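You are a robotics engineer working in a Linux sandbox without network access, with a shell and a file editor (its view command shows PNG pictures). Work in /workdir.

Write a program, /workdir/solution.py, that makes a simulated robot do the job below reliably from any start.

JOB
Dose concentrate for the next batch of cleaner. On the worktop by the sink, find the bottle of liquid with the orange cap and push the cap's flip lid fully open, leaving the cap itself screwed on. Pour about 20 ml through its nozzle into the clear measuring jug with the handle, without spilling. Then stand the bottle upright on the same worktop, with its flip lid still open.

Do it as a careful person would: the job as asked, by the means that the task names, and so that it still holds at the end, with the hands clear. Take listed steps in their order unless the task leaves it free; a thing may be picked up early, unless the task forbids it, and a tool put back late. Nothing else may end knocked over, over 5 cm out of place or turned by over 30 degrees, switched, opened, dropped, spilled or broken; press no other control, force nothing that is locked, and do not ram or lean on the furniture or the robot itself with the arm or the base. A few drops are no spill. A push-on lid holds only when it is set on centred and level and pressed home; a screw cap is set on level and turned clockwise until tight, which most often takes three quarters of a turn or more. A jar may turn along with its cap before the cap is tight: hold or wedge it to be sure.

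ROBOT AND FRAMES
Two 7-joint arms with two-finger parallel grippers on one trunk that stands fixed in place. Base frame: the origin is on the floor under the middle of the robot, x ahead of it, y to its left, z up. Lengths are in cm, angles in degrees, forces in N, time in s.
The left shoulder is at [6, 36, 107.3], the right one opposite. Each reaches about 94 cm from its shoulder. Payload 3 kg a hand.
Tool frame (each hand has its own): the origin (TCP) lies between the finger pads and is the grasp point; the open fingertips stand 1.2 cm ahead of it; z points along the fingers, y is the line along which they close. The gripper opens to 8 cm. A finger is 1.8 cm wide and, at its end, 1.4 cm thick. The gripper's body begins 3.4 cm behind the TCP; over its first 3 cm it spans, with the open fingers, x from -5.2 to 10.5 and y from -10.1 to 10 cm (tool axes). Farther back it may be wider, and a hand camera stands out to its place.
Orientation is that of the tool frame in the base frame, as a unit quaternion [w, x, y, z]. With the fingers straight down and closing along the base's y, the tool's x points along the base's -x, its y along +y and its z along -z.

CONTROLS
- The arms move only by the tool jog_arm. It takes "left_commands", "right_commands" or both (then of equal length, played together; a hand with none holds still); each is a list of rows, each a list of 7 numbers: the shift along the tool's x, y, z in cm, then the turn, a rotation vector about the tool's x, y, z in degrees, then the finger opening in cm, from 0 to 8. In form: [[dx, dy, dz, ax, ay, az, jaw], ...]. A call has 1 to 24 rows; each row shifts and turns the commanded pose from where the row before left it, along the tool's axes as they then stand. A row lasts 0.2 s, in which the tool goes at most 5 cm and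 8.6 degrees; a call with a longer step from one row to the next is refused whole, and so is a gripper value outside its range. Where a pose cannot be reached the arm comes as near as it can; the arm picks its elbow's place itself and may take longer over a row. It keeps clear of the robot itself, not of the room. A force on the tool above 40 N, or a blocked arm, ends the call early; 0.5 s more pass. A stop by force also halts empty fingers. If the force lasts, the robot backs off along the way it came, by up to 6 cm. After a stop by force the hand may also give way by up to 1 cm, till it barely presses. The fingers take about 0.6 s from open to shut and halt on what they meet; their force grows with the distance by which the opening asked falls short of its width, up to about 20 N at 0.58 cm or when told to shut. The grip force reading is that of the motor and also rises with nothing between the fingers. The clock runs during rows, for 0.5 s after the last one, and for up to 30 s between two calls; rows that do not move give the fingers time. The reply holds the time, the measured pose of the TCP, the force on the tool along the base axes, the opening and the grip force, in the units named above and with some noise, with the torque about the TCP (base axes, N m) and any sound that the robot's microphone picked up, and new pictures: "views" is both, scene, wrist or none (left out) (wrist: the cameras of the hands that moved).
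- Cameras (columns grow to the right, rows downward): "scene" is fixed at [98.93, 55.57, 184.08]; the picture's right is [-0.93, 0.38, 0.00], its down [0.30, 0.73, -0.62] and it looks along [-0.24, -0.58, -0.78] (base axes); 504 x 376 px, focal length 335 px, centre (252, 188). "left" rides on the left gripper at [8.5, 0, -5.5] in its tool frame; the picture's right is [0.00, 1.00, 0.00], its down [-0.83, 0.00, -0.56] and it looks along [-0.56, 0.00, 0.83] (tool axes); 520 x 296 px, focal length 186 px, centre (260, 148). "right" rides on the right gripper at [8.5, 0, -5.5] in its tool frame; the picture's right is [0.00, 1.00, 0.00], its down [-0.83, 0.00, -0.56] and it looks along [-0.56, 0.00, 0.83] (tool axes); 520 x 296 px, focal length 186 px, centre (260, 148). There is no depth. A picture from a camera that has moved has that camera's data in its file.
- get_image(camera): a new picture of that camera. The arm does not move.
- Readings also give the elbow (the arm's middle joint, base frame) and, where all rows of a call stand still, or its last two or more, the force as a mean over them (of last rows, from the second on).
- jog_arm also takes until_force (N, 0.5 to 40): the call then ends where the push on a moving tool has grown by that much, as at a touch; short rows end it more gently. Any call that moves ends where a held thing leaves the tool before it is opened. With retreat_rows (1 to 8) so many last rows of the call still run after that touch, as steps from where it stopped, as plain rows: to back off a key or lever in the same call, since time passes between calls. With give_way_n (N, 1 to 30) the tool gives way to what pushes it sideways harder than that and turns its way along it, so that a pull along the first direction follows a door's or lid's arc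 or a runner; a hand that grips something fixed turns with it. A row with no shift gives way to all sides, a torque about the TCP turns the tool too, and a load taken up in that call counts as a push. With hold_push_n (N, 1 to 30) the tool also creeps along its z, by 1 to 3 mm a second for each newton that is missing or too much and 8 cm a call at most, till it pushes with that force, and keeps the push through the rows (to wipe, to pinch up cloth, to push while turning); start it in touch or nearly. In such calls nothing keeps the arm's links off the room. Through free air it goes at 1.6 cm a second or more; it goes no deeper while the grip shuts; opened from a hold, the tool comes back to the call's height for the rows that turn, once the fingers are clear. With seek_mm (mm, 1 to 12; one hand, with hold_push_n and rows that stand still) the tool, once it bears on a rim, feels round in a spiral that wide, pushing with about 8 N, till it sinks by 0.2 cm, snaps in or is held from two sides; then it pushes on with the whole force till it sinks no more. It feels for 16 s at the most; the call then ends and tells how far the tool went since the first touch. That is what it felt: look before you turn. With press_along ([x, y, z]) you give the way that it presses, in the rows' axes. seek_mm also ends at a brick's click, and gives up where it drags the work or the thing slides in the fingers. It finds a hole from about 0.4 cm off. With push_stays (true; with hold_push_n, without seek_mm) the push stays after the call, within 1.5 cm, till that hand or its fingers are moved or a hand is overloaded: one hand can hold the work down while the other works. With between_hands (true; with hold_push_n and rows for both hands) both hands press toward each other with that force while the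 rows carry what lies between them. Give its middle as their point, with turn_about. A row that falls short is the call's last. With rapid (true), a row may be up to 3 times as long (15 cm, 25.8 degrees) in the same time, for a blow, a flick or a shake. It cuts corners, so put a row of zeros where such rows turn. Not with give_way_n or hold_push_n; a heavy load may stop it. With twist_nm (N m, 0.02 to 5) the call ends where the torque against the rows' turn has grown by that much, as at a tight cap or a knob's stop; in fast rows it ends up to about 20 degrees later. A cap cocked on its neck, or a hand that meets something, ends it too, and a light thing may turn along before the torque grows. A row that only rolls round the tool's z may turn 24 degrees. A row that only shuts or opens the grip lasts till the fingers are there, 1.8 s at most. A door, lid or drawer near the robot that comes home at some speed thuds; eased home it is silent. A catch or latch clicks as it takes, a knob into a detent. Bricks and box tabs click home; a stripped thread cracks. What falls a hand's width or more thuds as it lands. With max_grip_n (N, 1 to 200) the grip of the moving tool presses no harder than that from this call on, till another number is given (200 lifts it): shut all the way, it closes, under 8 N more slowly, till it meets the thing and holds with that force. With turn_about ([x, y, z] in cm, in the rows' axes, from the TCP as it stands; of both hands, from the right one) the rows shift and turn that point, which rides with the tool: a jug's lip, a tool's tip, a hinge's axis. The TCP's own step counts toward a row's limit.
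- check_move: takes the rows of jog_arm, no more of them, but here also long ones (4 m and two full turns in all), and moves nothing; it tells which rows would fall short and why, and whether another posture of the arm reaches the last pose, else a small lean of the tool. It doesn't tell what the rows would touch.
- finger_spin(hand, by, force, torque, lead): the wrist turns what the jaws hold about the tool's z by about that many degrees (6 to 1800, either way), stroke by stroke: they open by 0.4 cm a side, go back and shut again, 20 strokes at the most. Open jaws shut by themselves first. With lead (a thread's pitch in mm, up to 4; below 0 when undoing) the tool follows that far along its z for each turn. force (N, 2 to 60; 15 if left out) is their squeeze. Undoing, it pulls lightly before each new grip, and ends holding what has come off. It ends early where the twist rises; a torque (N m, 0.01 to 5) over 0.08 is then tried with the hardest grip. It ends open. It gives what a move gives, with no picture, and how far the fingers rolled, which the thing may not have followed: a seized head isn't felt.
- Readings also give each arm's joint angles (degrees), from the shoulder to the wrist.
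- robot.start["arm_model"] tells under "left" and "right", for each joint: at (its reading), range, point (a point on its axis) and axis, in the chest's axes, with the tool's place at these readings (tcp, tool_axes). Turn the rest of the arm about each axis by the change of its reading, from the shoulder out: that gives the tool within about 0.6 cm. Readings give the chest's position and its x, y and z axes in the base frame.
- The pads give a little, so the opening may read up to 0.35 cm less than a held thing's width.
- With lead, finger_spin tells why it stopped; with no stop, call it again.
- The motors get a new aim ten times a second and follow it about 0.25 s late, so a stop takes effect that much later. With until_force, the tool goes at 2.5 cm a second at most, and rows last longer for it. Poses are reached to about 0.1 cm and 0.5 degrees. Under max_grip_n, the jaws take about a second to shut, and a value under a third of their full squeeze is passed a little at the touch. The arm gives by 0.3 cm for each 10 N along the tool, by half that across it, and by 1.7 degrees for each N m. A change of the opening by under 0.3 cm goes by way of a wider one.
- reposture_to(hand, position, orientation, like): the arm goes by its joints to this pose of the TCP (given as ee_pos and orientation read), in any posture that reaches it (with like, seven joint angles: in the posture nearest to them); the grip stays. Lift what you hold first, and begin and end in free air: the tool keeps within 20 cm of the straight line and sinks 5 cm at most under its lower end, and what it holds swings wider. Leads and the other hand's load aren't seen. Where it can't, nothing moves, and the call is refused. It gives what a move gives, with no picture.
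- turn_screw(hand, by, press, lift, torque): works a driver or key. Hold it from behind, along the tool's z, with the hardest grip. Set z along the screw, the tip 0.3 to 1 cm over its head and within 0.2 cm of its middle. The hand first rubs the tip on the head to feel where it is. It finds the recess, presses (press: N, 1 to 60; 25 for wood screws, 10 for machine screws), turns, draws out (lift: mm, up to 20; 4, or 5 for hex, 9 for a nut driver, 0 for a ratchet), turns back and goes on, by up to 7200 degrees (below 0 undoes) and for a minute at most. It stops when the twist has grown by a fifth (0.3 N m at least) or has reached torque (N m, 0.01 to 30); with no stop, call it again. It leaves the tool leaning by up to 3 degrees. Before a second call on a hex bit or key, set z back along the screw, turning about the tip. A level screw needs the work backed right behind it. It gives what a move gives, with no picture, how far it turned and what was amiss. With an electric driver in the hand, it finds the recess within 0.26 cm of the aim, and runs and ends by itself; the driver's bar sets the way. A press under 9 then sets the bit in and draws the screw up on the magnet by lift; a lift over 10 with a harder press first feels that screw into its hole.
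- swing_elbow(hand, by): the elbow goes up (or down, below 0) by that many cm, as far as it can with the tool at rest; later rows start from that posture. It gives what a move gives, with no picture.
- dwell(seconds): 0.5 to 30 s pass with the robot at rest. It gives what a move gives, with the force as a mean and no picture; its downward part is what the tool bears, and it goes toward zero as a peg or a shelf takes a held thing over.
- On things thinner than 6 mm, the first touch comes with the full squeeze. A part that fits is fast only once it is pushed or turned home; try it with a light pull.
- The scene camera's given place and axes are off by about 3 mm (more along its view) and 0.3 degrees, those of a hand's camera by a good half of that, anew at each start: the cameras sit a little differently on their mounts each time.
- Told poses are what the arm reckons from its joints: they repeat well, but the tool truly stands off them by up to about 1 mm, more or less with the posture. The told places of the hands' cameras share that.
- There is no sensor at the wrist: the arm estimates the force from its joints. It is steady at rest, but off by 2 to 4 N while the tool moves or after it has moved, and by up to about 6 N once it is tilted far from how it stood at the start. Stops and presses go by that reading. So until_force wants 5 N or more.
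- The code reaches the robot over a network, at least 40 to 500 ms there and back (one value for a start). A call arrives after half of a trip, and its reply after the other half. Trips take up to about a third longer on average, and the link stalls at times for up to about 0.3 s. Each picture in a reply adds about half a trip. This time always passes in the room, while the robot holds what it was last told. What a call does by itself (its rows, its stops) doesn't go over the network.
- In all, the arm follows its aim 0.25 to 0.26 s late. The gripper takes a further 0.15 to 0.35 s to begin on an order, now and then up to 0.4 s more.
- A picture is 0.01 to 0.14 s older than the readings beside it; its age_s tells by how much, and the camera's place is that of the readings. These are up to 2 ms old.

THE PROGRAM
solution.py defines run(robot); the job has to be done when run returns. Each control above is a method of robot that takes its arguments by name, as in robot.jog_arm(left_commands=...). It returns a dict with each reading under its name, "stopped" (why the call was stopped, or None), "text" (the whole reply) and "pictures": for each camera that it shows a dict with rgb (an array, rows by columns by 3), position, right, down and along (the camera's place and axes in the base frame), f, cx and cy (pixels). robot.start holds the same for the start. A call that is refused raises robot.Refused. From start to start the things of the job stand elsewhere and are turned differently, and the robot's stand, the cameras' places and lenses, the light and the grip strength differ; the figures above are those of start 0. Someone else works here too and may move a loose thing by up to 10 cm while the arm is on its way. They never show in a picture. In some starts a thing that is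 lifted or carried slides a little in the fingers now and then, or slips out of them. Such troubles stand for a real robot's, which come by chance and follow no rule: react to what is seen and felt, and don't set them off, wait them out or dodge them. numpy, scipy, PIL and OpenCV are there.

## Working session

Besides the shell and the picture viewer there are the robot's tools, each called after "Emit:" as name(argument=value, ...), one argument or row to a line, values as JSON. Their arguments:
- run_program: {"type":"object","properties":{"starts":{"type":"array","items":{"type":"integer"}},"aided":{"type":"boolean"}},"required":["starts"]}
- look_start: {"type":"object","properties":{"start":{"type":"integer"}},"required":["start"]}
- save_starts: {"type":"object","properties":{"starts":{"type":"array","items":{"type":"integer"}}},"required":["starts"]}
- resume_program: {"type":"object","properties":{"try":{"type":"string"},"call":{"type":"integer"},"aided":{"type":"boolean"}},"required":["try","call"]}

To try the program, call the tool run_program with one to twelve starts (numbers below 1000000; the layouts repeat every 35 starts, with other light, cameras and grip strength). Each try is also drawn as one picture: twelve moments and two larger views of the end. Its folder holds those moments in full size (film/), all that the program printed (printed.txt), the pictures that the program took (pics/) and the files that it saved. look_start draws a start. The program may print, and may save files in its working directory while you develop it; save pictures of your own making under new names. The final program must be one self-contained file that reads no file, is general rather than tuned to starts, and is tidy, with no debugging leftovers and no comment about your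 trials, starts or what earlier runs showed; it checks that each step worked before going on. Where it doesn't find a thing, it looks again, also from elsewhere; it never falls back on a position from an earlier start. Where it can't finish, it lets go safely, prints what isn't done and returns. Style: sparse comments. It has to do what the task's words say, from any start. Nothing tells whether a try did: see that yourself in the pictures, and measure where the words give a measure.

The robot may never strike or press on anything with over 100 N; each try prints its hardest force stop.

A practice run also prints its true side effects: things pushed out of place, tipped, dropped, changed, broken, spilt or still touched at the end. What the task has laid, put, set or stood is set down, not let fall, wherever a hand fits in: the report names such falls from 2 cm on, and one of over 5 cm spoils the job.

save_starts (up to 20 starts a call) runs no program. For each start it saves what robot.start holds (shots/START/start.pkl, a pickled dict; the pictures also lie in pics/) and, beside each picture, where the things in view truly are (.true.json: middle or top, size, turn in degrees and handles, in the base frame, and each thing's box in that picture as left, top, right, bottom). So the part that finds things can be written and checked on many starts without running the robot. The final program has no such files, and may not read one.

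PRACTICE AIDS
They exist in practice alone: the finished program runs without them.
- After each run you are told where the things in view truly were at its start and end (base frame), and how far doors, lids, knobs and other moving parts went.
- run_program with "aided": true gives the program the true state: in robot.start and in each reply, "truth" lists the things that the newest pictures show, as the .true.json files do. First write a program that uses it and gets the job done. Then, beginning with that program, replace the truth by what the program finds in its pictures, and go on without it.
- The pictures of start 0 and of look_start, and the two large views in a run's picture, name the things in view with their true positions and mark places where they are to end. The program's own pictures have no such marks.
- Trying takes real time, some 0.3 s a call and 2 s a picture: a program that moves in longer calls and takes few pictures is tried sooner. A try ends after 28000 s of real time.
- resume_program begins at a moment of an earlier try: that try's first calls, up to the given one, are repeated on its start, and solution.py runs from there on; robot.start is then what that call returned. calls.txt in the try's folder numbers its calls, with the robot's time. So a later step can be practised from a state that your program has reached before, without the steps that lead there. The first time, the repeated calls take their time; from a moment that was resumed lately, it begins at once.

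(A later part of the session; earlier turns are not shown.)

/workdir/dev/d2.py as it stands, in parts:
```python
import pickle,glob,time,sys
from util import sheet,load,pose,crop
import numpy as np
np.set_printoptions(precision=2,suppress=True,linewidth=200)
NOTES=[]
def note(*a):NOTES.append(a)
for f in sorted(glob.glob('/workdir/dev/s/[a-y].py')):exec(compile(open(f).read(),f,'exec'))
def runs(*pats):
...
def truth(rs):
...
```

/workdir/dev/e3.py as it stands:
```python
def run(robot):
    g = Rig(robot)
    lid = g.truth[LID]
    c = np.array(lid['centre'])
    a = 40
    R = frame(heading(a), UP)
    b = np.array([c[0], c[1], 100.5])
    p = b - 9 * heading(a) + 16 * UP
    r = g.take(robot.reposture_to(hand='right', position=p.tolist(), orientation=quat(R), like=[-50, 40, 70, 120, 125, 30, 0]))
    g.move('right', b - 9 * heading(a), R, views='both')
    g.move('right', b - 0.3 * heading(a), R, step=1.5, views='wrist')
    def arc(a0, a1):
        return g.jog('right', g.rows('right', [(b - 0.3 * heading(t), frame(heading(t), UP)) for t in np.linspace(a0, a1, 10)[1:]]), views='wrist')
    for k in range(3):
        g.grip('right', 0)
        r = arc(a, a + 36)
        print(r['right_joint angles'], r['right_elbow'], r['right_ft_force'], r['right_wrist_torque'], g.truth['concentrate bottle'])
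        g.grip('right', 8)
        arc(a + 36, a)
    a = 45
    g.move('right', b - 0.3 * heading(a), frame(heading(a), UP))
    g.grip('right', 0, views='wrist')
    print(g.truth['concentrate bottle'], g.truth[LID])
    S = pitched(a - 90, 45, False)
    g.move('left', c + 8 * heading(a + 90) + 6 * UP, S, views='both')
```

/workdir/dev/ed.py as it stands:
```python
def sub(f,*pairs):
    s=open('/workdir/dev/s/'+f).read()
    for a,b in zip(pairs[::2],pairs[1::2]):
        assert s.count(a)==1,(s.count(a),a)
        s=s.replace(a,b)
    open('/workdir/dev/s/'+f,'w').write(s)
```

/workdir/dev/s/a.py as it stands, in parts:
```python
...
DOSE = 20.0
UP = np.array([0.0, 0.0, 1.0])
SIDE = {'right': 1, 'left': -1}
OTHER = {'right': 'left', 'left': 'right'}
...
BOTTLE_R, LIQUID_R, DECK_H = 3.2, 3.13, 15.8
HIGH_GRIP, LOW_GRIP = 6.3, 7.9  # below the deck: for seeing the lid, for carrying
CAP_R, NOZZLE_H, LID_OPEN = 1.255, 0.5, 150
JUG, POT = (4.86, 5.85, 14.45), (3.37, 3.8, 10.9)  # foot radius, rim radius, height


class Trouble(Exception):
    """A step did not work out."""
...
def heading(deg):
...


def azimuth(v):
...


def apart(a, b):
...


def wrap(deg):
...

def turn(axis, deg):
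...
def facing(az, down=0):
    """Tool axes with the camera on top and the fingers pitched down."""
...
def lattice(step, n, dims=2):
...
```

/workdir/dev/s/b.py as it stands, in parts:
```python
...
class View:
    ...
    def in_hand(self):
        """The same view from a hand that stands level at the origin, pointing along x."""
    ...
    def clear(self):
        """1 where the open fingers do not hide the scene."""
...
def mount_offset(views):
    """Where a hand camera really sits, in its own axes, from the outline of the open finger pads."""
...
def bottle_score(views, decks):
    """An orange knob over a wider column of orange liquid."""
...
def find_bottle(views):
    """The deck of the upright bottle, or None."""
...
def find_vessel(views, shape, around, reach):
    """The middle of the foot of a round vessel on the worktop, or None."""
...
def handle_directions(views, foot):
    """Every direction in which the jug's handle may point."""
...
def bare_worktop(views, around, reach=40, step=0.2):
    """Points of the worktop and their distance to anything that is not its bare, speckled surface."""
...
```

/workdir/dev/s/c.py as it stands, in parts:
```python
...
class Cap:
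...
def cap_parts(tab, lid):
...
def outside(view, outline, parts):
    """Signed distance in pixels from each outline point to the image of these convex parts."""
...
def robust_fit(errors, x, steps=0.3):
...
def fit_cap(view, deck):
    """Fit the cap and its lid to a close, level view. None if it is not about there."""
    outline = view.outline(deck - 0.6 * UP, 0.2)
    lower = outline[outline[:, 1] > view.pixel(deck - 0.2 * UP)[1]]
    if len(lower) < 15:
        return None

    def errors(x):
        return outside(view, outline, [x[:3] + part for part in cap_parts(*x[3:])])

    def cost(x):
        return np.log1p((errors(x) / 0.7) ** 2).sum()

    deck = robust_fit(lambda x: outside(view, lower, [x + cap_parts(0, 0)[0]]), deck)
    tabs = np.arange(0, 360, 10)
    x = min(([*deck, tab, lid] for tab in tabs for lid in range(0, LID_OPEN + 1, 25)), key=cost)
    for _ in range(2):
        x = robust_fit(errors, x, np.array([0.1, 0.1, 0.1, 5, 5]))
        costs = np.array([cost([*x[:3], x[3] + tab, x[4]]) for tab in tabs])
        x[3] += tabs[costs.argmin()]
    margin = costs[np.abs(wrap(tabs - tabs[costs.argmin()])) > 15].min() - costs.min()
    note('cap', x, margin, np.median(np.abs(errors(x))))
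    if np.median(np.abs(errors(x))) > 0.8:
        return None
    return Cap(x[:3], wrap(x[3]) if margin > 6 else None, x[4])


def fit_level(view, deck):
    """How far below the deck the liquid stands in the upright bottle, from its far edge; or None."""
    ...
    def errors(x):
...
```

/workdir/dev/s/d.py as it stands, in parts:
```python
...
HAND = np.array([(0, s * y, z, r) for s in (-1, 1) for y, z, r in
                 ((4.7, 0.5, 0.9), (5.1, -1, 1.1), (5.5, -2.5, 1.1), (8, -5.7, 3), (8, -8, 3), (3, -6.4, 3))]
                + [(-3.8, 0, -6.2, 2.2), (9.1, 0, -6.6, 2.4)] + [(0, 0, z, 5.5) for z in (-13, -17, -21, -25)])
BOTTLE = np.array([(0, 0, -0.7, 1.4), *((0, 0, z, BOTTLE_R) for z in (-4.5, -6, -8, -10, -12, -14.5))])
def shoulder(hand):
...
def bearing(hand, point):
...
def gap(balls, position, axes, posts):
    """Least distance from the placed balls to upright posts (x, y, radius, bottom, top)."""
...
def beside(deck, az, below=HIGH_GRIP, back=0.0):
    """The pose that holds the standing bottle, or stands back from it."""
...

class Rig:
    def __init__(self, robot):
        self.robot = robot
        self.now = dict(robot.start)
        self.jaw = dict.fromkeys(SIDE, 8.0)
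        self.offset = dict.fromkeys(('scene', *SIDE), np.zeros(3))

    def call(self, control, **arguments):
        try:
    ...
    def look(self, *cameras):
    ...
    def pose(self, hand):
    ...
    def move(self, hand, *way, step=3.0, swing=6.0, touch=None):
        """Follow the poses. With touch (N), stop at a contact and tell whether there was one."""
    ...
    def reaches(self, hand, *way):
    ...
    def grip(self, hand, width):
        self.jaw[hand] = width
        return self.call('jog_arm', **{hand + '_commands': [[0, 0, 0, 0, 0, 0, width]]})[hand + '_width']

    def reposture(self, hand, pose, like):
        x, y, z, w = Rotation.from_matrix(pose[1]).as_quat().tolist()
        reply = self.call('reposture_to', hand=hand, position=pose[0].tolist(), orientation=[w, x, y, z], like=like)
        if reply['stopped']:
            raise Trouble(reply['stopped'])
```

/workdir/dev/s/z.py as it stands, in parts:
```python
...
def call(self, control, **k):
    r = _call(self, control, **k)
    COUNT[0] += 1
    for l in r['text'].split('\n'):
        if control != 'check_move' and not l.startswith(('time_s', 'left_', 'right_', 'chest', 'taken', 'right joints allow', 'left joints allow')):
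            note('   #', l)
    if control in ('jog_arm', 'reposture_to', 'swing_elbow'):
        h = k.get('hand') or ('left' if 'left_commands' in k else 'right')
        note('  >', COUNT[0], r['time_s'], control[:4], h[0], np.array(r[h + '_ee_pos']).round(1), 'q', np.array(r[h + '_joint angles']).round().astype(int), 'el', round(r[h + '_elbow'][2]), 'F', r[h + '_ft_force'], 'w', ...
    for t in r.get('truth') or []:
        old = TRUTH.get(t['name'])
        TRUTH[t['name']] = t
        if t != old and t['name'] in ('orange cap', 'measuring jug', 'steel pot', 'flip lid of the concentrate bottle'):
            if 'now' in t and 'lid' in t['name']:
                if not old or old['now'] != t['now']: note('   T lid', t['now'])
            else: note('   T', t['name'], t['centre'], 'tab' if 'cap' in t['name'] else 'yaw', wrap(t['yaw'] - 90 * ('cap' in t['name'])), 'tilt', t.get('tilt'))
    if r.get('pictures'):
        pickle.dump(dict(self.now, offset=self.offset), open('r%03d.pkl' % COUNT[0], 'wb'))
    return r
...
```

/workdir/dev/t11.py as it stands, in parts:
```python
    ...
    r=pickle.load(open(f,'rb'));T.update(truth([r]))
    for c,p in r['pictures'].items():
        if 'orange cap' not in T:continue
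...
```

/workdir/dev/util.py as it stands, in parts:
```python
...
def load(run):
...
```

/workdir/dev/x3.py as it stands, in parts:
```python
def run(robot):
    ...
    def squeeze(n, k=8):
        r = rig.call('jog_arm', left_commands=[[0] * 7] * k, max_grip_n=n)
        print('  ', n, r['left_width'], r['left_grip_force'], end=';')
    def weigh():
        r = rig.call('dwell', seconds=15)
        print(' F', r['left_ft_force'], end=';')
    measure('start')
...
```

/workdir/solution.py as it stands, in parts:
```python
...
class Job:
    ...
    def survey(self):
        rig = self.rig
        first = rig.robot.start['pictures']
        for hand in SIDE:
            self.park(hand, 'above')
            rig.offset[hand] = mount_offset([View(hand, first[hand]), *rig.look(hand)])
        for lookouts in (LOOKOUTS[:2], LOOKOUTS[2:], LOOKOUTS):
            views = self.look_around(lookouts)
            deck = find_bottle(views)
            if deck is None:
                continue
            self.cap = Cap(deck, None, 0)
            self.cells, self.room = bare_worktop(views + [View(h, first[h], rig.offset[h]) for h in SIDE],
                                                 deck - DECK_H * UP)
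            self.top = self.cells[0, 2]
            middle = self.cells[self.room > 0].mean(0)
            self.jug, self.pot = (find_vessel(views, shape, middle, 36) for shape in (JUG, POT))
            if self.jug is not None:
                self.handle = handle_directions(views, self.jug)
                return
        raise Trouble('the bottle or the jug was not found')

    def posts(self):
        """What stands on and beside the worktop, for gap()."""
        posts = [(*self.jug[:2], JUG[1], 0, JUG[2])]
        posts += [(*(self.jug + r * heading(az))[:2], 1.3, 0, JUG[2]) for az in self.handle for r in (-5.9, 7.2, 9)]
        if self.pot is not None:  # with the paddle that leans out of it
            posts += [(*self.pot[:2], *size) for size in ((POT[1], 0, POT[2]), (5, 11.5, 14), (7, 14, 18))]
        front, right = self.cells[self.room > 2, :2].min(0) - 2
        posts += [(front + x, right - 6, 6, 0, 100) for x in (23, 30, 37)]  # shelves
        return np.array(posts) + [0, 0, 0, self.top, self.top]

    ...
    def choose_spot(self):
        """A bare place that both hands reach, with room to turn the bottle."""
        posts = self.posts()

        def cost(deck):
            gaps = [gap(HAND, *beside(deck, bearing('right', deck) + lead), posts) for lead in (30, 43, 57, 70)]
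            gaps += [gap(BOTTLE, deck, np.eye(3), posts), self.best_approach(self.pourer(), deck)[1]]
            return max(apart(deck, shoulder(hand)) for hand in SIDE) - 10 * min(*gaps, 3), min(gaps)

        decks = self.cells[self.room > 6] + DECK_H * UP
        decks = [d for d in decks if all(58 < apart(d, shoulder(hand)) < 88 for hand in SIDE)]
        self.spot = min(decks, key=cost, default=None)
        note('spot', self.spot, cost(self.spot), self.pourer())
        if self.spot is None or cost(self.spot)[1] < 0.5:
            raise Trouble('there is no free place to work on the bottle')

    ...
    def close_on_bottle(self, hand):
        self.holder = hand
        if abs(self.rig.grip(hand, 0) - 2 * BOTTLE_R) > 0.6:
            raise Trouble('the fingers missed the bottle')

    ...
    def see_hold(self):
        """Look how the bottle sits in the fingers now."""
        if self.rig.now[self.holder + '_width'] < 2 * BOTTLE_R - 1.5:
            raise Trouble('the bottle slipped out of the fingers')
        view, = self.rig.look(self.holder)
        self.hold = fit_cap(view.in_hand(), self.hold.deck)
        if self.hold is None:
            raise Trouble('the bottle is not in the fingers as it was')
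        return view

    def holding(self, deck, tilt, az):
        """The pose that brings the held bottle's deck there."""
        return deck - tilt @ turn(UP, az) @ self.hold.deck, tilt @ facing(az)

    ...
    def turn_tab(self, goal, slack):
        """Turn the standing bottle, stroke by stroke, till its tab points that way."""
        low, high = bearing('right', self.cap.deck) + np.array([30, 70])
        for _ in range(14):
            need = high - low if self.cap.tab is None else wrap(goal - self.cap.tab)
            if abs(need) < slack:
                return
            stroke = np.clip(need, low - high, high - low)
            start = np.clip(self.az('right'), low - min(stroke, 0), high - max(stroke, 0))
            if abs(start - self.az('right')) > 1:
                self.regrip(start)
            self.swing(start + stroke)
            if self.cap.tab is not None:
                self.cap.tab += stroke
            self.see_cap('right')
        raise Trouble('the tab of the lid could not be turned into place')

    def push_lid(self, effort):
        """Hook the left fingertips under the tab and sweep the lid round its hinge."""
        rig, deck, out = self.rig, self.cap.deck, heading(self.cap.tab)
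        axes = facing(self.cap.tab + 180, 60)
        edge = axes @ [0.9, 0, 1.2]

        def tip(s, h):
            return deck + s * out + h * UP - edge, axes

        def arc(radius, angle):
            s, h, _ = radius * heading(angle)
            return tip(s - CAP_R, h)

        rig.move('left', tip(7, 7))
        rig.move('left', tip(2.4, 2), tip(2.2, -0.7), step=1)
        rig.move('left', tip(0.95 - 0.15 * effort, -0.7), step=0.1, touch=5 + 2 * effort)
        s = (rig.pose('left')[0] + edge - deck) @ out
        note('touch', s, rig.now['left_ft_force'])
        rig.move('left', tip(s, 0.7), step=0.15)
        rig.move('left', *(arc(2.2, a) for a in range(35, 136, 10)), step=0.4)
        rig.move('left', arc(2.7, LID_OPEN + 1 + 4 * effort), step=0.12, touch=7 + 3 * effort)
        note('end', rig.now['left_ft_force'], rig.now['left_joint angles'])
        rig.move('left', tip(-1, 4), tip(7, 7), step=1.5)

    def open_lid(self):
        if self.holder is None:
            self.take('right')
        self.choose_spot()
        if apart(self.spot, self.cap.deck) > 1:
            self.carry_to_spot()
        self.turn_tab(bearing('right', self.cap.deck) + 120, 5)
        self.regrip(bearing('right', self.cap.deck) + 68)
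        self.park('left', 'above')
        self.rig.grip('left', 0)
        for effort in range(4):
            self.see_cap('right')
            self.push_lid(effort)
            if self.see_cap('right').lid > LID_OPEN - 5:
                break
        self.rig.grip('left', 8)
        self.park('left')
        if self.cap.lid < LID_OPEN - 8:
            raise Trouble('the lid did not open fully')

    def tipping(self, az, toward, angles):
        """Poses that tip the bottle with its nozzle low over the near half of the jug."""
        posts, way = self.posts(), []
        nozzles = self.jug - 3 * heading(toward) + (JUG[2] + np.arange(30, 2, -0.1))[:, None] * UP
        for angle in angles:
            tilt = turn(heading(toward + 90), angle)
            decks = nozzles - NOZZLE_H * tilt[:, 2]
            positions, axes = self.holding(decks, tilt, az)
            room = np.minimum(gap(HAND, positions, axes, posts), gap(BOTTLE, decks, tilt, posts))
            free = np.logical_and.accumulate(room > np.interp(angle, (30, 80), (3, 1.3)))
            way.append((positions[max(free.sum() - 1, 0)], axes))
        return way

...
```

View /workdir/pics/v.png

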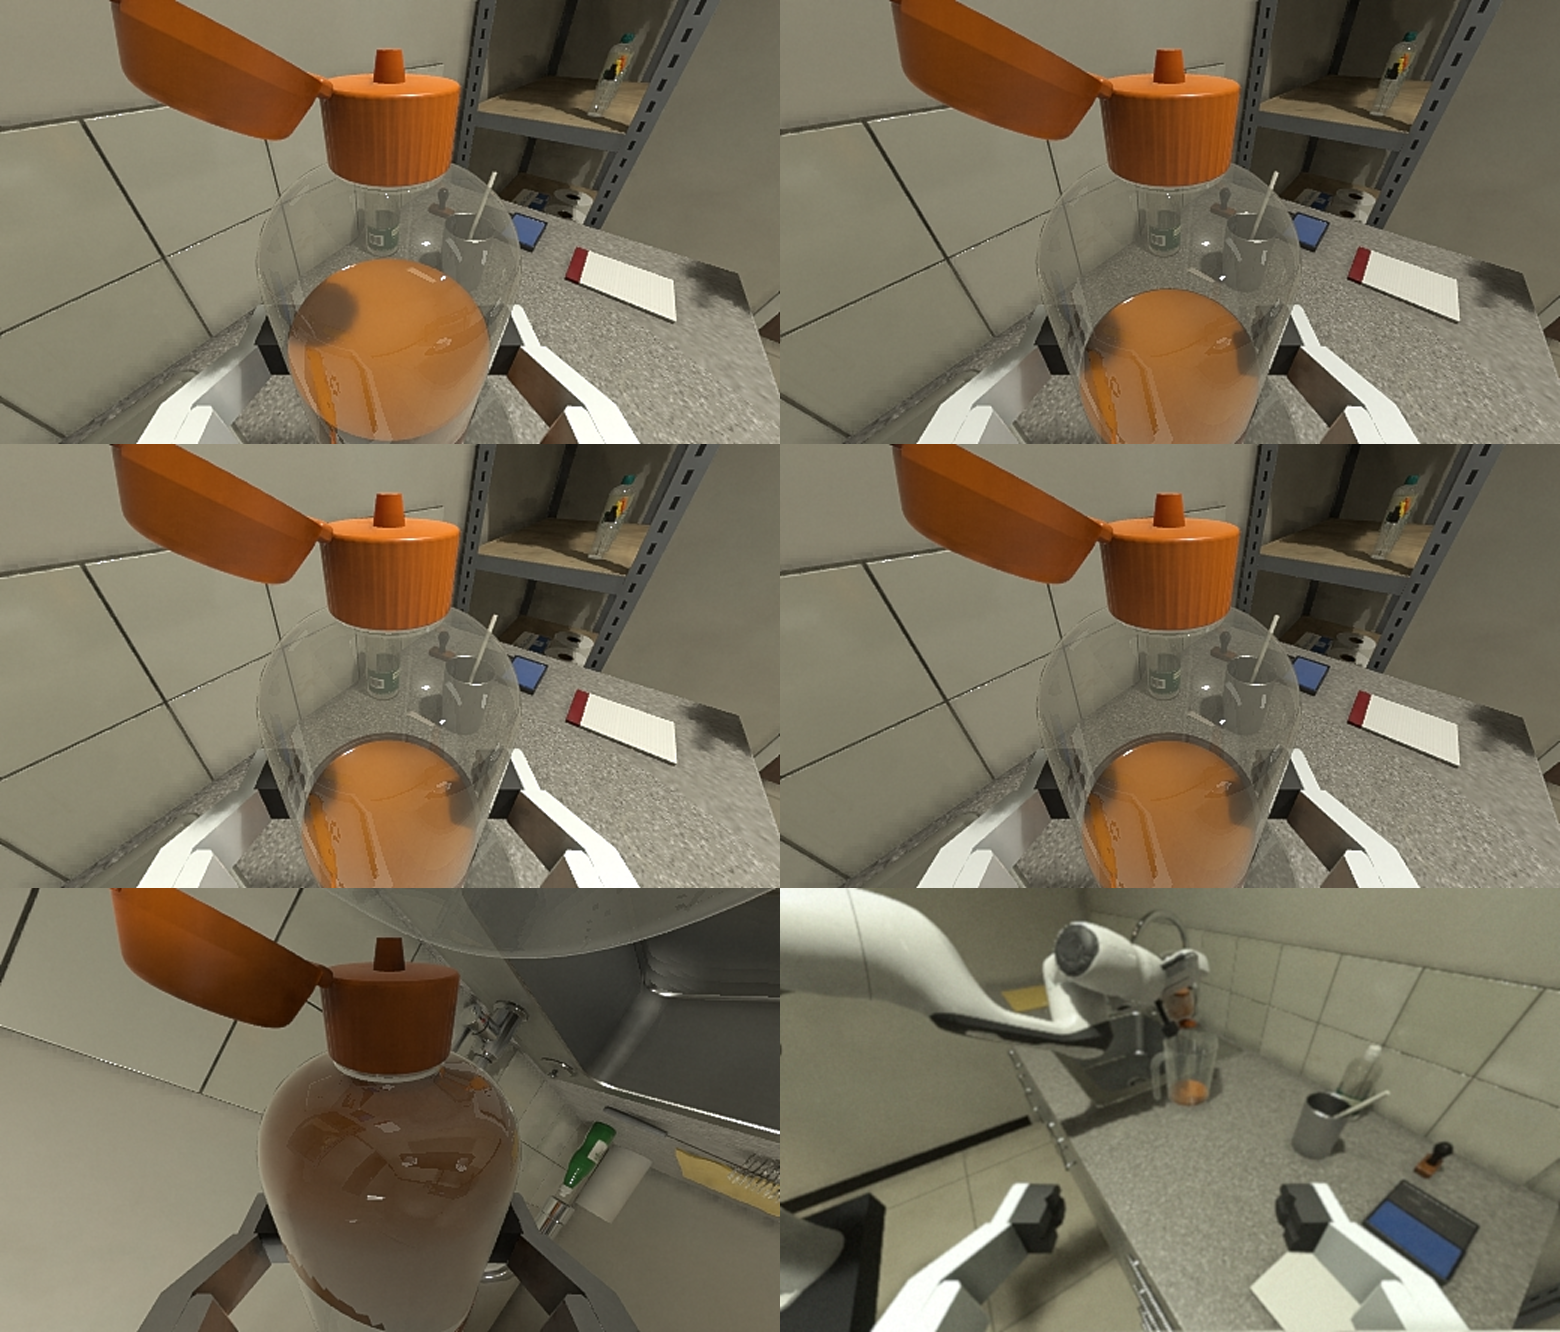

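```bash
cd /workdir/dev && cp -r s s_old && python - <<'E'
from ed import sub
sub('a.py',
"JUG, POT = (4.86, 5.85, 14.45), (3.37, 3.8, 10.9)  # foot radius, rim radius, height\n",
"JUG, POT = (4.86, 5.85, 14.45), (3.37, 3.8, 10.9)  # foot radius, rim radius, height\nLOW_CARRY, HIGH_CARRY = 2.5, JUG[2] + 4\n\n"
"# The nozzle runs only under a squeeze, and the stream dies away with a time constant (s).\nPOUR_TILT, SQUEEZE_N, FLOW_TIME = 140, 16, 7.0\n")
sub('c.py',
'''    deck = robust_fit(lambda x: outside(view, lower, [x + cap_parts(0, 0)[0]]), deck)
    tabs = np.arange(0, 360, 10)
    x = min(([*deck, tab, lid] for tab in tabs for lid in range(0, LID_OPEN + 1, 25)), key=cost)
    for _ in range(2):
        x = robust_fit(errors, x, np.array([0.1, 0.1, 0.1, 5, 5]))
        costs = np.array([cost([*x[:3], x[3] + tab, x[4]]) for tab in tabs])
        x[3] += tabs[costs.argmin()]
    margin = costs[np.abs(wrap(tabs - tabs[costs.argmin()])) > 15].min() - costs.min()
    note('cap', x, margin, np.median(np.abs(errors(x))))
    if np.median(np.abs(errors(x))) > 0.8:
        return None
    return Cap(x[:3], wrap(x[3]) if margin > 6 else None, x[4])
''',
'''    def turned(x, angles):
        return min((x + [0, 0, 0, angle, 0] for angle in angles), key=cost)

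    def fit_from(start):
        tabs, steps = range(0, 360, 10), np.array([0.1, 0.1, 0.1, 5, 5])
        x = min((turned(np.r_[start, 0, lid], tabs) for lid in range(0, LID_OPEN + 1, 25)), key=cost)
        return robust_fit(errors, turned(robust_fit(errors, x, steps), tabs), steps)

    by_base = robust_fit(lambda x: outside(view, lower, [x + cap_parts(0, 0)[0]]), deck)
    x = min(fit_from(deck), fit_from(by_base), key=cost)
    margin = cost(turned(x, range(20, 341, 10))) - cost(x)
    side_on = 45 < abs(wrap(x[3] - azimuth(x[:3] - view.eye))) < 125 and view.eye[2] > x[2] + 1.5
    note('cap', x, margin, np.median(np.abs(errors(x))), side_on)
    if np.median(np.abs(errors(x))) > 0.8 or np.linalg.norm(x[:3] - deck) > 2:
        return None
    return Cap(x[:3], wrap(x[3]) if margin > 5 and (side_on or x[4] > 30) else None, x[4])
''')
sub('d.py',
'''    def reposture(self''',
'''    def press(self, hand, newtons, seconds=1.5):
        """Hold still with this limit on the grip, and tell the force reached."""
        rows = [[0] * 7] * max(round(seconds / 0.2), 2)
        for i in range(0, len(rows), 24):
            reply = self.call('jog_arm', **{hand + '_commands': rows[i:i + 24]}, max_grip_n=newtons)
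            if reply['stopped']:
                raise Trouble(reply['stopped'])
        return reply[hand + '_grip_force']

    def reposture(self''',
'''        return self.call('jog_arm', **{hand + '_commands': [[0, 0, 0, 0, 0, 0, width]]})[hand + '_width']''',
'''        return self.call('jog_arm', **{hand + '_commands': [[0] * 6 + [width]]}, max_grip_n=FIRM)[hand + '_width']''',
'''class Rig:''', '''FIRM = 200


class Rig:''')
E
cat > s/e.py <<'E'
# ---------------------------------------------------------------- the job

# Joint angles for working from above and from the side, and where the hand waits in each.
POSTURES = {'above': ([7, -30, 0, 128, 0, 35, -178], (57, 30, 132, 5, 43)),
            'side': ([-50, 40, 70, 120, 125, 30, 0], (56, 22, 124, 55, 5))}
LOOKOUTS = ((74, 13, 125, 15, 48), (56, 10, 128, 22, 43), (70, 26, 130, 5, 45), (64, 4, 134, 25, 45))


def station(hand, x, y, z, az, down):
    return np.array([x, -SIDE[hand] * y, z], float), facing(SIDE[hand] * az, down)


class Job:
    def __init__(self, robot):
        self.rig = Rig(robot)
        self.posture = dict.fromkeys(SIDE)
        self.cap = self.jug = self.handle = self.pot = self.cells = self.room = self.top = None
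        self.holder = None  # the hand at the bottle
        self.hold = None  # the cap as seen from that hand, while the bottle is off the worktop
        self.aim = None  # the hand's direction while pouring, and the direction it tips the bottle in
        self.lid = self.poured = 0.0
        self.ml_per_newton = 1.0

    # -- looking

    def park(self, hand, posture=None):
        posture = posture or self.posture[hand] or 'above'
        like, place = POSTURES[posture]
        if self.posture[hand]:
            self.rig.move(hand, station(hand, *POSTURES[self.posture[hand]][1]), step=4)
        if posture != self.posture[hand]:
            self.rig.reposture(hand, station(hand, *place), like)
            self.posture[hand] = posture

    def look_around(self, lookouts):
        views = []
        for hand in SIDE:
            for place in (*lookouts, POSTURES['above'][1]):
                self.rig.move(hand, station(hand, *place), step=4)
                views += self.rig.look(hand)
        return views + self.rig.look('scene')

    def survey(self):
        rig = self.rig
        first = rig.robot.start['pictures']
        for hand in SIDE:
            self.park(hand, 'above')
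            rig.offset[hand] = mount_offset([View(hand, first[hand]), *rig.look(hand)])
        for lookouts in (LOOKOUTS[:2], LOOKOUTS[2:], LOOKOUTS):
            views = self.look_around(lookouts)
            deck = find_bottle(views)
            if deck is None:
                continue
            self.cap = Cap(deck, None, self.lid)
            self.cells, self.room = bare_worktop(views + [View(h, first[h], rig.offset[h]) for h in SIDE],
                                                 deck - DECK_H * UP)
            self.top = self.cells[0, 2]
            if self.room.max() < 3:
                continue
            middle = self.cells[self.room > 0].mean(0)
            self.jug, self.pot = (find_vessel(views, shape, middle, 36) for shape in (JUG, POT))
            if self.jug is not None:
                self.handle = handle_directions(views, self.jug)
                return
        raise Trouble('the jug was not found' if deck is not None else 'no upright bottle with an orange cap was found')

    def jug_stayed(self, hand):
        """Look where the jug and the pot stand now, while this hand is at work."""
        rig, helper = self.rig, OTHER[hand]
        views = rig.look('scene', helper)
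        position, axes = rig.pose(helper)
        jug = find_vessel(views, JUG, self.jug, 13)
        if jug is None:
            for shift in ((7, -6 * SIDE[helper], 0), (-4, -6 * SIDE[helper], 5), (0, 0, 0)):
                rig.move(helper, (position + shift, axes))
                views += rig.look(helper)
            jug = find_vessel(views, JUG, self.jug, 13)
        if jug is None:
            raise Trouble('the jug is out of sight')
        pot = None if self.pot is None else find_vessel(views, POT, self.pot, 13)
        if pot is not None and apart(pot, self.pot) > 1.2:
            self.pot = pot
        if apart(jug, self.jug) < 1.2:
            return True
        self.jug, self.handle = jug, handle_directions(views, jug)
        return False

    def sees_bottle(self, hand):
        score = bottle_score(self.rig.look(hand), self.cap.deck + lattice(0.2, 3, 3)).max()
        note('there', score)
        return score > 0.65

    def see_cap(self, hand):
        cap = fit_cap(*self.rig.look(hand), self.cap.deck)
        if cap is None or abs(cap.deck[2] - self.top - DECK_H) > 0.8:
            raise Trouble('the bottle does not stand where it did')
        self.cap, self.lid = Cap(cap.deck, self.cap.tab if cap.tab is None else cap.tab, cap.lid), cap.lid
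        return cap

    def has_bottle(self):
        return self.holder is not None and abs(self.rig.now[self.holder + '_width'] - 2 * BOTTLE_R + 0.5) < 1

    def see_hold(self):
        """Look how the lifted bottle sits in the fingers. Gives the view, or None if the cap is not made out."""
        if not self.has_bottle():
            raise Trouble('the bottle slipped out of the fingers')
        view, = self.rig.look(self.holder)
        inside = view.in_hand()
        for slide in (0, -1, 1, -2, 2, -3):
            hold = fit_cap(inside, self.hold.deck + slide * UP)
            if hold is not None:
                self.hold = hold
                return view
        return None

    def check_hold(self):
        view = self.see_hold()
        if view is None or not 5.3 < self.hold.deck[2] < 9.8 or abs(self.hold.deck[0]) > 1.5:
            raise Trouble('the bottle has slid too far in the fingers')
        return view

    # -- finding room

    def posts(self):
        """What stands on and beside the worktop, for gap()."""
        posts = [(*self.jug[:2], JUG[1], 0, JUG[2])]
        posts += [(*(self.jug + r * heading(az))[:2], 1.3, 0, JUG[2]) for az in self.handle for r in (-5.9, 7.2, 9)]
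        if self.pot is not None:  # with the paddle that leans out of it
            posts += [(*self.pot[:2], *size) for size in ((POT[1], 0, POT[2]), (5, 11.5, 14), (7, 14, 18))]
        front, right = self.cells[self.room > 2, :2].min(0) - 2
        posts += [(front + x, right - 6, 6, 0, 100) for x in (23, 30, 37)]  # shelves
        return np.array(posts) + [0, 0, 0, self.top, self.top]

    def approaches(self, hand, deck):
        """The directions from which the hand may get at the standing bottle, best first, with the gaps left."""
        posts, leads = self.posts(), np.arange(5, 76, 5)
        azs = bearing(hand, deck) + SIDE[hand] * leads
        gaps = np.array([gap(HAND, *beside(deck, az, back=np.c_[[0, 3.5, 7]]), posts).min() for az in azs])
        strain = 0.03 * np.abs(leads - 42) + 0.1 * np.maximum(np.abs(leads - 47) - 23, 0)
        return [(azs[i], gaps[i]) for i in np.argsort(strain - np.minimum(gaps, 3))]

    def pourer(self):
        far = {hand: apart(self.jug, shoulder(hand)) for hand in SIDE}
        return 'left' if far['right'] > max(88, far['left'] + 2) else 'right'

    def choose_spot(self):
        """A bare place that both hands reach, with room to turn the bottle."""
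        posts, here = self.posts(), self.cap.deck

        def room(deck):
            gaps = [gap(HAND, *beside(deck, bearing('right', deck) + lead), posts) for lead in (30, 43, 57, 70)]
            if self.pourer() == 'left':
                gaps.append(self.approaches('left', deck)[0][1])
            return min(*gaps, gap(BOTTLE, deck, np.eye(3), posts))

        def cost(deck):
            return max(apart(deck, shoulder(hand)) for hand in SIDE) - 10 * min(room(deck), 3) - 6 * (deck is here)

        decks = [here] + [np.append(cell[:2], here[2]) for cell in self.cells[self.room > 6]]
        spot = min((d for d in decks if all(58 < apart(d, shoulder(hand)) < 88 for hand in SIDE)), key=cost, default=None)
        if spot is None or room(spot) < 0.5:
            raise Trouble('there is no free place to work on the bottle')
        note('spot', spot, room(spot), self.pourer())
        return spot

    # -- handling the bottle

    def az(self, hand):
        return azimuth(self.rig.pose(hand)[1][:, 2])

    def close_on_bottle(self):
        if abs(self.rig.grip(self.holder, 0) - 2 * BOTTLE_R) > 0.6:
            raise Trouble('the fingers missed the bottle')

    def take(self, hand):
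        rig = self.rig
        self.park(hand, 'side')
        for az, room in self.approaches(hand, self.cap.deck):
            position, axes = beside(self.cap.deck, az, back=7)
            if room > 0 and rig.reaches(hand, (position + 17 * UP, axes), (position, axes),
                                        beside(self.cap.deck, az, LOW_GRIP, -1)):
                break
        else:
            raise Trouble('the hand cannot get at the bottle')
        note('take', az, room)
        for height in (17, 11, 5):
            rig.move(hand, (position + height * UP, axes))
            if not self.sees_bottle(hand):
                raise Trouble('the bottle is not where it was')
            if height == 11 and not self.jug_stayed(hand):
                raise Trouble('the jug is not where it was')
        rig.move(hand, (position, axes))
        self.see_cap(hand)
        rig.move(hand, beside(self.cap.deck, az, HIGH_GRIP, 4.5), step=1)
        self.see_cap(hand)
        self.holder = hand
        rig.move(hand, beside(self.cap.deck, az, LOW_GRIP), step=1)
        self.see_cap(hand)
        self.close_on_bottle()

    def withdraw(self, hand, look=False):
        """Open the fingers if they are round the bottle, back out and up, and park."""
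        rig = self.rig
        if hand == self.holder:
            rig.grip(hand, 8)
            self.hold = None
            position, axes = rig.pose(hand)
            rig.move(hand, (position - 5 * axes[:, 2], axes), step=1)
            self.holder = None
        if look:
            self.see_cap(hand)
        position, axes = rig.pose(hand)
        if self.top is not None and position[2] < self.top + 22:
            rig.move(hand, (np.append(position[:2], self.top + 26), axes))
        if rig.jaw[hand] < 8:
            rig.grip(hand, 8)
        self.park(hand)

    def held_deck(self):
        position, axes = self.rig.pose(self.holder)
        return position + axes @ facing(0).T @ self.hold.deck

    def holding(self, deck, az, tilt=np.eye(3)):
        """The pose that brings the held bottle's deck there."""
        return deck - tilt @ turn(UP, az) @ self.hold.deck, tilt @ facing(az)

    def lift(self, height):
        if self.hold is None:
            position, axes = self.rig.pose(self.holder)
            self.hold = Cap(facing(0) @ axes.T @ (self.cap.deck - position), None, self.lid)
        deck = np.append(self.held_deck()[:2], self.cap.deck[2] + height)
        self.rig.move(self.holder, self.holding(deck, self.az(self.holder)), step=min(height / 5, 2))

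    def carry(self, goal, az):
        """Take the lifted bottle to this place, over the jug if need be, and set it down."""
        rig, hand, posts, start = self.rig, self.holder, self.posts(), self.held_deck()
        way = zip(np.linspace(start, np.append(goal[:2], start[2]), 20), np.linspace(self.az(hand), az, 20))
        gaps = [min(gap(HAND, *self.holding(deck, a), posts), gap(BOTTLE, deck, np.eye(3), posts)) for deck, a in way]
        note('carry', min(gaps))
        height = max(start[2] - goal[2], LOW_CARRY if min(gaps) > min(1.2, gaps[0] - 0.1) else HIGH_CARRY)
        if height > start[2] - goal[2] + 0.5:
            self.lift(height)
            self.see_hold()
        rig.move(hand, self.holding(goal + height * UP, az), step=1.5, swing=3)
        self.cap = Cap(goal, None, self.lid)
        if height > LOW_CARRY + 1:
            self.see_hold()
            rig.move(hand, self.holding(goal + LOW_CARRY * UP, az), step=1.5)
        for _ in range(4):
            seen = self.see_hold() is not None
            if seen and self.held_deck()[2] < goal[2] + 0.25:
                break
            if rig.move(hand, self.holding(goal - (0.1 if seen else 2.5) * UP, az), step=0.15, touch=8) and not seen:
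                break
        else:
            raise Trouble('the bottle did not come down on the worktop')
        self.hold = None

    def bring_to_spot(self):
        for _ in range(4):
            self.jug_stayed('right')
            spot = self.choose_spot()
            if spot is self.cap.deck:
                return
            self.lift(LOW_CARRY)
            self.check_hold()
            self.carry(spot, bearing('right', spot) + 45)
            self.regrip(self.az('right'), LOW_GRIP)
        raise Trouble('the bottle could not be brought to a free place')

    def swing(self, az):
        (position, axes), deck, angle = self.rig.pose('right'), self.cap.deck, az - self.az('right')
        turns = [turn(UP, a) for a in np.linspace(0, angle, 2 + int(abs(angle) / 2.5))[1:]]
        self.rig.move('right', *((deck + t @ (position - deck), t @ axes) for t in turns))

    def regrip(self, az, below=HIGH_GRIP):
        self.rig.grip('right', 8)
        sunk = self.top + 24 - self.rig.now['right_elbow'][2]
        if sunk > 4:
            self.rig.call('swing_elbow', hand='right', by=sunk)
        self.swing(az)
        self.rig.move('right', beside(self.see_cap('right').deck, az, below), step=0.5)
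        self.close_on_bottle()

    def turn_tab(self, goal, slack):
        """Turn the standing bottle, stroke by stroke, till its tab is seen to point that way."""
        low, high = bearing('right', self.cap.deck) + np.array([30, 70])
        for _ in range(24):
            seen = self.see_cap('right').tab
            need = high - low if self.cap.tab is None else wrap(goal - self.cap.tab)
            stroke = np.clip(need, low - high, high - low)
            start = np.clip(self.az('right'), low - min(stroke, 0), high - max(stroke, 0))
            if abs(need) < slack and seen is not None:
                return
            if abs(need) < slack:
                self.cap.tab = None
            elif abs(start - self.az('right')) > 4:
                self.regrip(start)
            else:
                self.swing(self.az('right') + stroke)
                self.cap.tab = None if self.cap.tab is None else self.cap.tab + stroke
        raise Trouble('the tab of the lid could not be turned into place')

    # -- opening

    def push_lid(self, effort):
        """Hook the left fingertips under the tab and sweep the lid round its hinge."""
        rig, deck, out = self.rig, self.cap.deck, heading(self.cap.tab)
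        axes = facing(self.cap.tab + 180, 60)
        edge = axes @ [0.9, 0, 1.2]

        def tip(s, h):
            return deck + s * out + h * UP - edge, axes

        def arc(radius, angle):
            s, h, _ = radius * heading(angle)
            return tip(s - CAP_R, h)

        rig.move('left', tip(7, 7))
        rig.move('left', tip(2.4, 2), tip(2.2, -0.7), step=1)
        rig.move('left', tip(0.95 - 0.15 * effort, -0.7), step=0.1, touch=5 + 2 * effort)
        s = (rig.pose('left')[0] + edge - deck) @ out
        note('touch', s, rig.now['left_ft_force'])
        rig.move('left', tip(s, 0.7), step=0.15)
        rig.move('left', *(arc(2.2, a) for a in range(35, 136, 10)), step=0.4)
        rig.move('left', arc(2.7, LID_OPEN + 1 + 4 * effort), step=0.12, touch=7 + 3 * effort)
        note('end', rig.now['left_ft_force'], rig.now['left_joint angles'])
        rig.move('left', tip(-1, 4), tip(7, 7), step=1.5)

    def lid_is_open(self):
        return self.lid > LID_OPEN - 7

    def open_lid(self):
        self.turn_tab(bearing('right', self.cap.deck) + 120, 5)
        self.regrip(bearing('right', self.cap.deck) + 68)
        self.park('left', 'above')
        self.rig.grip('left', 0)
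        self.see_cap('right')
        for effort in range(4):
            self.push_lid(effort)
            if self.see_cap('right').lid > LID_OPEN - 4:
                break
        self.withdraw('left')
        if not self.lid_is_open():
            raise Trouble('the lid did not open fully')

    # -- pouring

    def tipping(self, angles):
        """Poses that tip the bottle with its nozzle low over the near half of the jug."""
        (az, toward), posts, way = self.aim, self.posts(), []
        nozzles = self.jug - 3 * heading(toward) + (JUG[2] + np.arange(30, 2, -0.1))[:, None] * UP
        for angle in angles:
            tilt = turn(heading(toward + 90), angle)
            decks = nozzles - NOZZLE_H * tilt[:, 2]
            positions, axes = self.holding(decks, az, tilt)
            room = np.minimum(gap(HAND, positions, axes, posts), gap(BOTTLE, decks, tilt, posts))
            free = np.logical_and.accumulate(room > np.interp(angle, (30, 80), (3, 1.3)))
            way.append((positions[max(free.sum() - 1, 0)], axes))
        return way

    def tilt(self):
        return np.degrees(np.arccos(np.clip(self.rig.pose(self.holder)[1][2, 0], -1, 1)))

    def tip_to(self, goal, look):
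        for angle in np.linspace(self.tilt(), goal, 2 + int(abs(goal - self.tilt()) / 50))[1:]:
            self.rig.move(self.holder, *self.tipping(np.linspace(self.tilt(), angle, 11)[1:]))
            look()

    def go_over_jug(self):
        rig, hand = self.rig, self.holder
        ahead, back = bearing(hand, self.jug), rig.pose(hand)
        for lead, side in ((40, 90), (40, 75), (30, 75), (50, 100), (20, 75), (30, 60), (10, 65)):
            self.aim = ahead + SIDE[hand] * lead, ahead + SIDE[hand] * side
            way = self.tipping(np.linspace(0, POUR_TILT, 11))
            if rig.reaches(hand, *way, *way[-2::-1], back):
                note('aim', lead, side, [round(w[0][2], 1) for w in way])
                rig.move(hand, way[0], step=2)
                return
        raise Trouble('the hand cannot tip the bottle over the jug')

    def gauge(self):
        """The air over the liquid in the upright, held bottle in ml, and how the bottle leans; or None."""
        self.rig.call('dwell', seconds=1.5)
        view = self.check_hold()
        cap = fit_cap(view, self.held_deck())
        level = None if cap is None else fit_level(view, cap.deck)
        return None if level is None else np.array([np.pi * LIQUID_R ** 2 * level, self.hold.deck[0]])

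    def squeeze(self, ml):
        """Ease the grip so that the bottle draws air, press for as long as this amount takes, and ease it again."""
        rig, hand = self.rig, self.holder
        firm = rig.now[hand + '_grip_force']
        eased = float(np.clip(firm - SQUEEZE_N, 10, 0.62 * firm))
        most = self.ml_per_newton * max(firm - rig.press(hand, eased), 4)
        ml = min(ml, 0.9 * most)
        self.poured += ml
        rig.press(hand, FIRM, -FLOW_TIME * np.log(1 - ml / most) - 0.8)
        note('squeeze', firm, most, ml, -FLOW_TIME * np.log(1 - ml / most), rig.now[hand + '_grip_force'])
        rig.press(hand, eased, 3)
        note('eased', rig.now[hand + '_grip_force'])
        return ml

    def shot(self, ml):
        """Tip the bottle, squeeze out about so much, bring it upright and read how much it was."""
        hand, before = self.holder, self.gauge()
        for angle in (POUR_TILT / 3, POUR_TILT):
            self.tip_to(angle, self.check_hold)
            jug = self.jug
            if not self.jug_stayed(hand):
                self.rise_upright()
                self.go_over_jug()
                return
        reckoned = self.squeeze(ml)
        self.see_hold()
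        self.tip_to(0, self.see_hold)
        self.rig.press(hand, FIRM)
        after = self.gauge()
        if before is not None and after is not None and abs(after[1] - before[1]) < 0.1:
            self.poured += after[0] - before[0] - reckoned
            if reckoned > 5:
                self.ml_per_newton *= np.clip((after[0] - before[0]) / reckoned, 0.5, 2)
        note('SHOT', reckoned, before, after, self.poured)

    def rise_upright(self):
        position, axes = self.rig.pose(self.holder)
        position[2] = max(position[2], self.top + HIGH_CARRY + DECK_H - LOW_GRIP + 2)
        self.rig.move(self.holder, (position, axes), (position, facing(self.aim[0])))

    def pour(self):
        hand = self.pourer()
        if hand == 'left':  # the tab turned to where the bottle will tip keeps the open lid above the stream
            self.turn_tab(self.approaches(hand, self.cap.deck)[0][0] - 50, 20)
            self.withdraw('right', look=True)
            self.take(hand)
        else:
            self.turn_tab(bearing(hand, self.cap.deck) + 120, 15)
            self.regrip(bearing(hand, self.cap.deck) + 68, LOW_GRIP)
        for height in (LOW_CARRY, HIGH_CARRY):
            self.lift(height)
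            self.check_hold()
        self.go_over_jug()
        for _ in range(8):
            if self.poured > DOSE - 1.5:
                break
            if self.jug_stayed(hand):
                self.shot(DOSE - self.poured if self.poured else 0.55 * DOSE)
            else:
                self.go_over_jug()

    # -- the whole

    def stand_bottle(self):
        if self.tilt() > 5:
            self.tip_to(0, self.see_hold)
            self.rig.press(self.holder, FIRM)
        spot = self.choose_spot()
        self.carry(spot, self.approaches(self.holder, spot)[0][0])

    def stand_down(self):
        """Set down what is held and bring both hands clear."""
        if self.hold is not None and self.has_bottle():
            self.stand_bottle()
        for hand in sorted(SIDE, key=lambda hand: hand == self.holder):
            self.withdraw(hand)

    def undone(self):
        checks = {'the flip lid is not fully open': self.lid_is_open(),
                  f'{self.poured:.1f} ml are poured, not about {DOSE:.0f}': abs(self.poured - DOSE) < 3}
        return [what for what, done in checks.items() if not done]

    def work(self):
        self.survey()
        self.take('right')
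        self.bring_to_spot()
        self.regrip(bearing('right', self.cap.deck) + 30)
        if not self.lid_is_open():
            self.open_lid()
        if self.poured < DOSE - 3:
            self.pour()
            self.stand_bottle()
        hand = self.holder
        self.withdraw(hand, look=True)
        if not self.sees_bottle(hand):
            raise Trouble('the bottle is not where it was set down')
        if not self.lid_is_open() or self.poured < DOSE - 3:
            raise Trouble('; '.join(self.undone()))


def succeeds(step):
    try:
        step()
    except Trouble as trouble:
        print(f'Trouble: {trouble}.')
        note('TROUBLE', trouble)
        return False
    return True


def run(robot):
    job = Job(robot)
    for _ in range(5):
        if succeeds(job.work):
            undone = job.undone()
            break
        undone = job.undone() + ['the bottle was not seen standing open at the end']
        if not any(succeeds(job.stand_down) for _ in range(3)):
            undone.append('the hands are not clear')
            break
    print(f'Not done: {"; ".join(undone)}.' if undone else
          f'Done: {job.poured:.1f} ml poured, and the bottle stands with its lid at {job.lid:.0f} degrees.')


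E
python t11.py 013_start5 013_start9 2>&1 | cut -c1-150; cat > t12.py <<'E'
from d2 import *
for a in sys.argv[2:]:
    r=pickle.load(open(f'../runs/{sys.argv[1]}/r{int(a):03d}.pkl','rb'))
    for c,p in r['pictures'].items():
        NOTES.clear();print(a,fit_cap(View(c,p,r['offset'][c]).in_hand(),np.array([.2,0,7.7])),NOTES)
E
python t12.py 016_start9 15 28
```

```text
024 w 7.99 [ 0.06  0.08 -0.06] rel 17 tab err 135 lid 0 [0.91 0.13 0.  ] (array([7.05]), np.float64(0.14746750471685033)) 0.5
026 w 7.99 [ 0.02  0.06 -0.07] rel 18 tab err 15 lid 1 [0.58 0.12 0.  ] (array([7.04]), np.float64(0.20620043590112402)) 0.5
028 w 7.99 [-0.01  0.04 -0.06] rel 19 tab err 19 lid 0 [10.91  0.22  0.  ] (array([7.01]), np.float64(0.309135285239293)) 0.6
031 w 6.21 [-0.    0.03 -0.07] rel 18 tab err -53 lid 0 [4.73 0.22 0.  ] (array([7.]), np.float64(0.3976330308685192)) 0.5
034 w 6.16 [-0.07 -0.03 -0.06] rel 17 tab err 143 lid 0 [2.64 0.23 0.  ] (array([6.99]), np.float64(0.2628359748520297)) 0.6
038 w 7.94 [-0.02 -0.02 -0.05] rel 32 tab err -68 lid 0 [2.24 0.17 0.  ] (array([7.]), np.float64(0.3840066326866989)) 0.6
042 w 6.35 [-0.05 -0.04 -0.01] rel 32 tab err -11 lid 0 [0.17 0.15 0.  ] (array([7.02]), np.float64(0.20651930891684245)) 0.5
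045 w 7.94 [-0.05 -0.04 -0.01] rel 33 tab err -2 lid 0 [0.47 0.15 0.  ] (array([7.01]), np.float64(0.17137442008819903)) 0.5
050 w 6.35 [ 0.03 -0.   -0.03] rel 32 tab err 175 lid 1 [4.16 0.12 0.  ] (array([7.01]), np.float64(0.1983323169646667)) 0.5
058 w 6.35 [-0.04  0.02  0.02] rel 33 tab err -1 lid 150 [1152.19    0.24    0.  ] (array([6.99]), np.float64(0.27014324053146765)) 0.6
024 w 8.0 [-0.    0.05 -0.1 ] rel 134 tab err -2 lid 0 [2.48 0.13 0.  ] (array([7.08]), np.float64(0.1698129896579914)) 0.5
026 w 8.0 [-0.02 -0.05 -0.08] rel 135 tab err 2 lid 0 [7.43 0.15 0.  ] (array([7.04]), np.float64(0.11621986000244533)) 0.5
028 w 8.0 [-0.01 -0.01 -0.08] rel 135 tab err -10 lid 0 [20.6   0.19  0.  ] (array([7.01]), np.float64(0.1603940951577698)) 0.5
031 w 6.16 [ 0.04  0.02 -0.07] rel 135 tab err -10 lid 0 [18.48  0.17  0.  ] (array([7.02]), np.float64(0.136591021286792)) 0.5
034 w 6.16 [-0.02 -0.04 -0.12] rel 135 tab err -19 lid 0 [10.31  0.18  0.  ] (array([6.99]), np.float64(0.09050149245726402)) 0.5
038 w 8.0 [-0.01 -0.08 -0.08] rel 149 tab err 1 lid 0 [17.79  0.2   0.  ] (array([7.]), np.float64(0.08869471053208144)) 0.5
043 w 8.0 [ 0.04 -0.06 -0.04] rel 110 tab err 0 lid 0 [47.01  0.1   1.  ] (array([7.03]), np.float64(0.2203794314846732)) 0.5
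047 w 6.22 [-0.03 -0.05 -0.08] rel 110 tab err 0 lid 0 [46.04  0.13  1.  ] (array([7.02]), np.float64(0.18823910890841944)) 0.5
050 w 8.0 [ 0.02  0.02 -0.08] rel 91 tab err -1 lid 0 [55.84  0.12  1.  ] (array([7.01]), np.float64(0.11036553175663144)) 0.6
054 w 6.32 [-0.05 -0.03 -0.08] rel 91 tab err -1 lid 0 [48.58  0.14  1.  ] (array([7.01]), np.float64(0.1237628900384653)) 0.5
057 w 8.0 [-0.04 -0.04 -0.04] rel 54 tab err -1 lid 0 [17.08  0.12  1.  ] (array([7.02]), np.float64(0.12766775371733274)) 0.5
062 w 6.28 [-0.04 -0.03 -0.03] rel 53 tab err -1 lid 0 [20.79  0.12  1.  ] (array([7.03]), np.float64(0.15800069282756102)) 0.6
070 w 6.28 [-0.01 -0.04 -0.01] rel 53 tab err 0 lid 150 [1296.72    0.35    1.  ] (array([7.02]), np.float64(0.18531211611548315)) 0.8
075 w 7.98 [-0.01 -0.01 -0.04] rel 90 tab err 1 lid 151 [1107.24    0.29    1.  ] (array([7.01]), np.float64(0.12226509218962889)) 0.5
079 w 6.34 [ 0.01 -0.02 -0.02] rel 90 tab err 0 lid 150 [1071.65    0.3     1.  ] (array([7.02]), np.float64(0.192504238535264)) 0.6
082 w 8.0 [-0.1  -0.03 -0.02] rel 132 tab err 1 lid 151 [745.39   0.32   0.  ] (array([7.02]), np.float64(0.11355245078041065)) 0.5
086 w 6.22 [-0.03 -0.02 -0.01] rel 131 tab err 1 lid 150 [730.14   0.3    0.  ] (array([7.05]), np.float64(0.2179536377629816)) 0.5
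089 w 8.0 [ 0.04 -0.12 -0.01] rel 131 tab err 1 lid 150 [379.27   0.22   0.  ] (array([7.04]), np.float64(0.09166739560001247)) 0.4
096 w 7.98 [-0.11  0.02 -0.1 ] rel -59 tab err 0 lid 150 [152.62   0.18   1.  ] (array([7.01]), np.float64(0.14196211711811912)) 0.6
098 w 7.98 [-0.09  0.   -0.08] rel -59 tab err 0 lid 150 [309.03   0.19   1.  ] (array([7.]), np.float64(0.16315104313133588)) 0.4
100 w 7.98 [-0.04 -0.08 -0.13] rel -60 tab err 0 lid 150 [1123.06    0.25    0.  ] (array([6.99]), np.float64(0.1798300773141026)) 0.5
103 w 6.32 [-0.08 -0.05 -0.06] rel -59 tab err 0 lid 150 [1015.84    0.24    0.  ] (array([7.01]), np.float64(0.21375868175272217)) 0.6
105 w 6.32 [-0.08 -0.1  -0.08] rel -59 tab err 0 lid 150 [1034.57    0.28    0.  ] (array([6.97]), np.float64(0.16004325388905727)) 0.6
112 w 6.32 [-0.08 -0.07 -0.11] rel -59 tab err 0 lid 149 [1038.33    0.26    0.  ] (array([7.01]), np.float64(0.2628820524945752)) 0.5
122 w 6.32 [-0.12 -0.04 -0.09] rel -60 tab err 0 lid 149 [1033.32    0.24    0.  ] (array([7.02]), np.float64(0.2678098775708406)) 0.5
132 w 6.32 [-0.05 -0.03 -0.14] rel -58 tab err 0 lid 150 [1053.24    0.24    0.  ] (array([7.04]), np.float64(0.10825214035190811)) 0.6
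141 w 6.32 [-0.05 -0.02 -0.15] rel -59 tab err 0 lid 149 [1037.05    0.26    0.  ] (array([7.06]), np.float64(0.2253867902790887)) 0.5
144 w 6.32 [-0.14 -0.08 -0.08] rel -60 tab err 0 lid 150 [1028.61    0.25    0.  ] (array([7.03]), np.float64(0.16585747120143424)) 0.5
148 w 8.0 [-0.14  0.02 -0.11] rel -59 tab err 1 lid 150 [311.7    0.17   0.  ] (array([7.03]), np.float64(0.11422996729081092)) 0.5
15 Cap(deck=array([ 0.26, -0.01,  7.9 ]), tab=np.float64(-57.94300150797312), lid=np.float64(149.22357134536796)) [('cap', array([  0.26,  -0.01,   7.9 , 302.06, 149.22]), np.float64(1071.1579804830885), np.float64(0.2509574485756616), np.False_)]
28 Cap(deck=array([ 0.27, -0.01,  7.9 ]), tab=np.float64(-57.89992287005771), lid=np.float64(149.23469817022908)) [('cap', array([  0.27,  -0.01,   7.9 , 302.1 , 149.23]), np.float64(1057.6882799604232), np.float64(0.26622612516443667), np.False_)]
```

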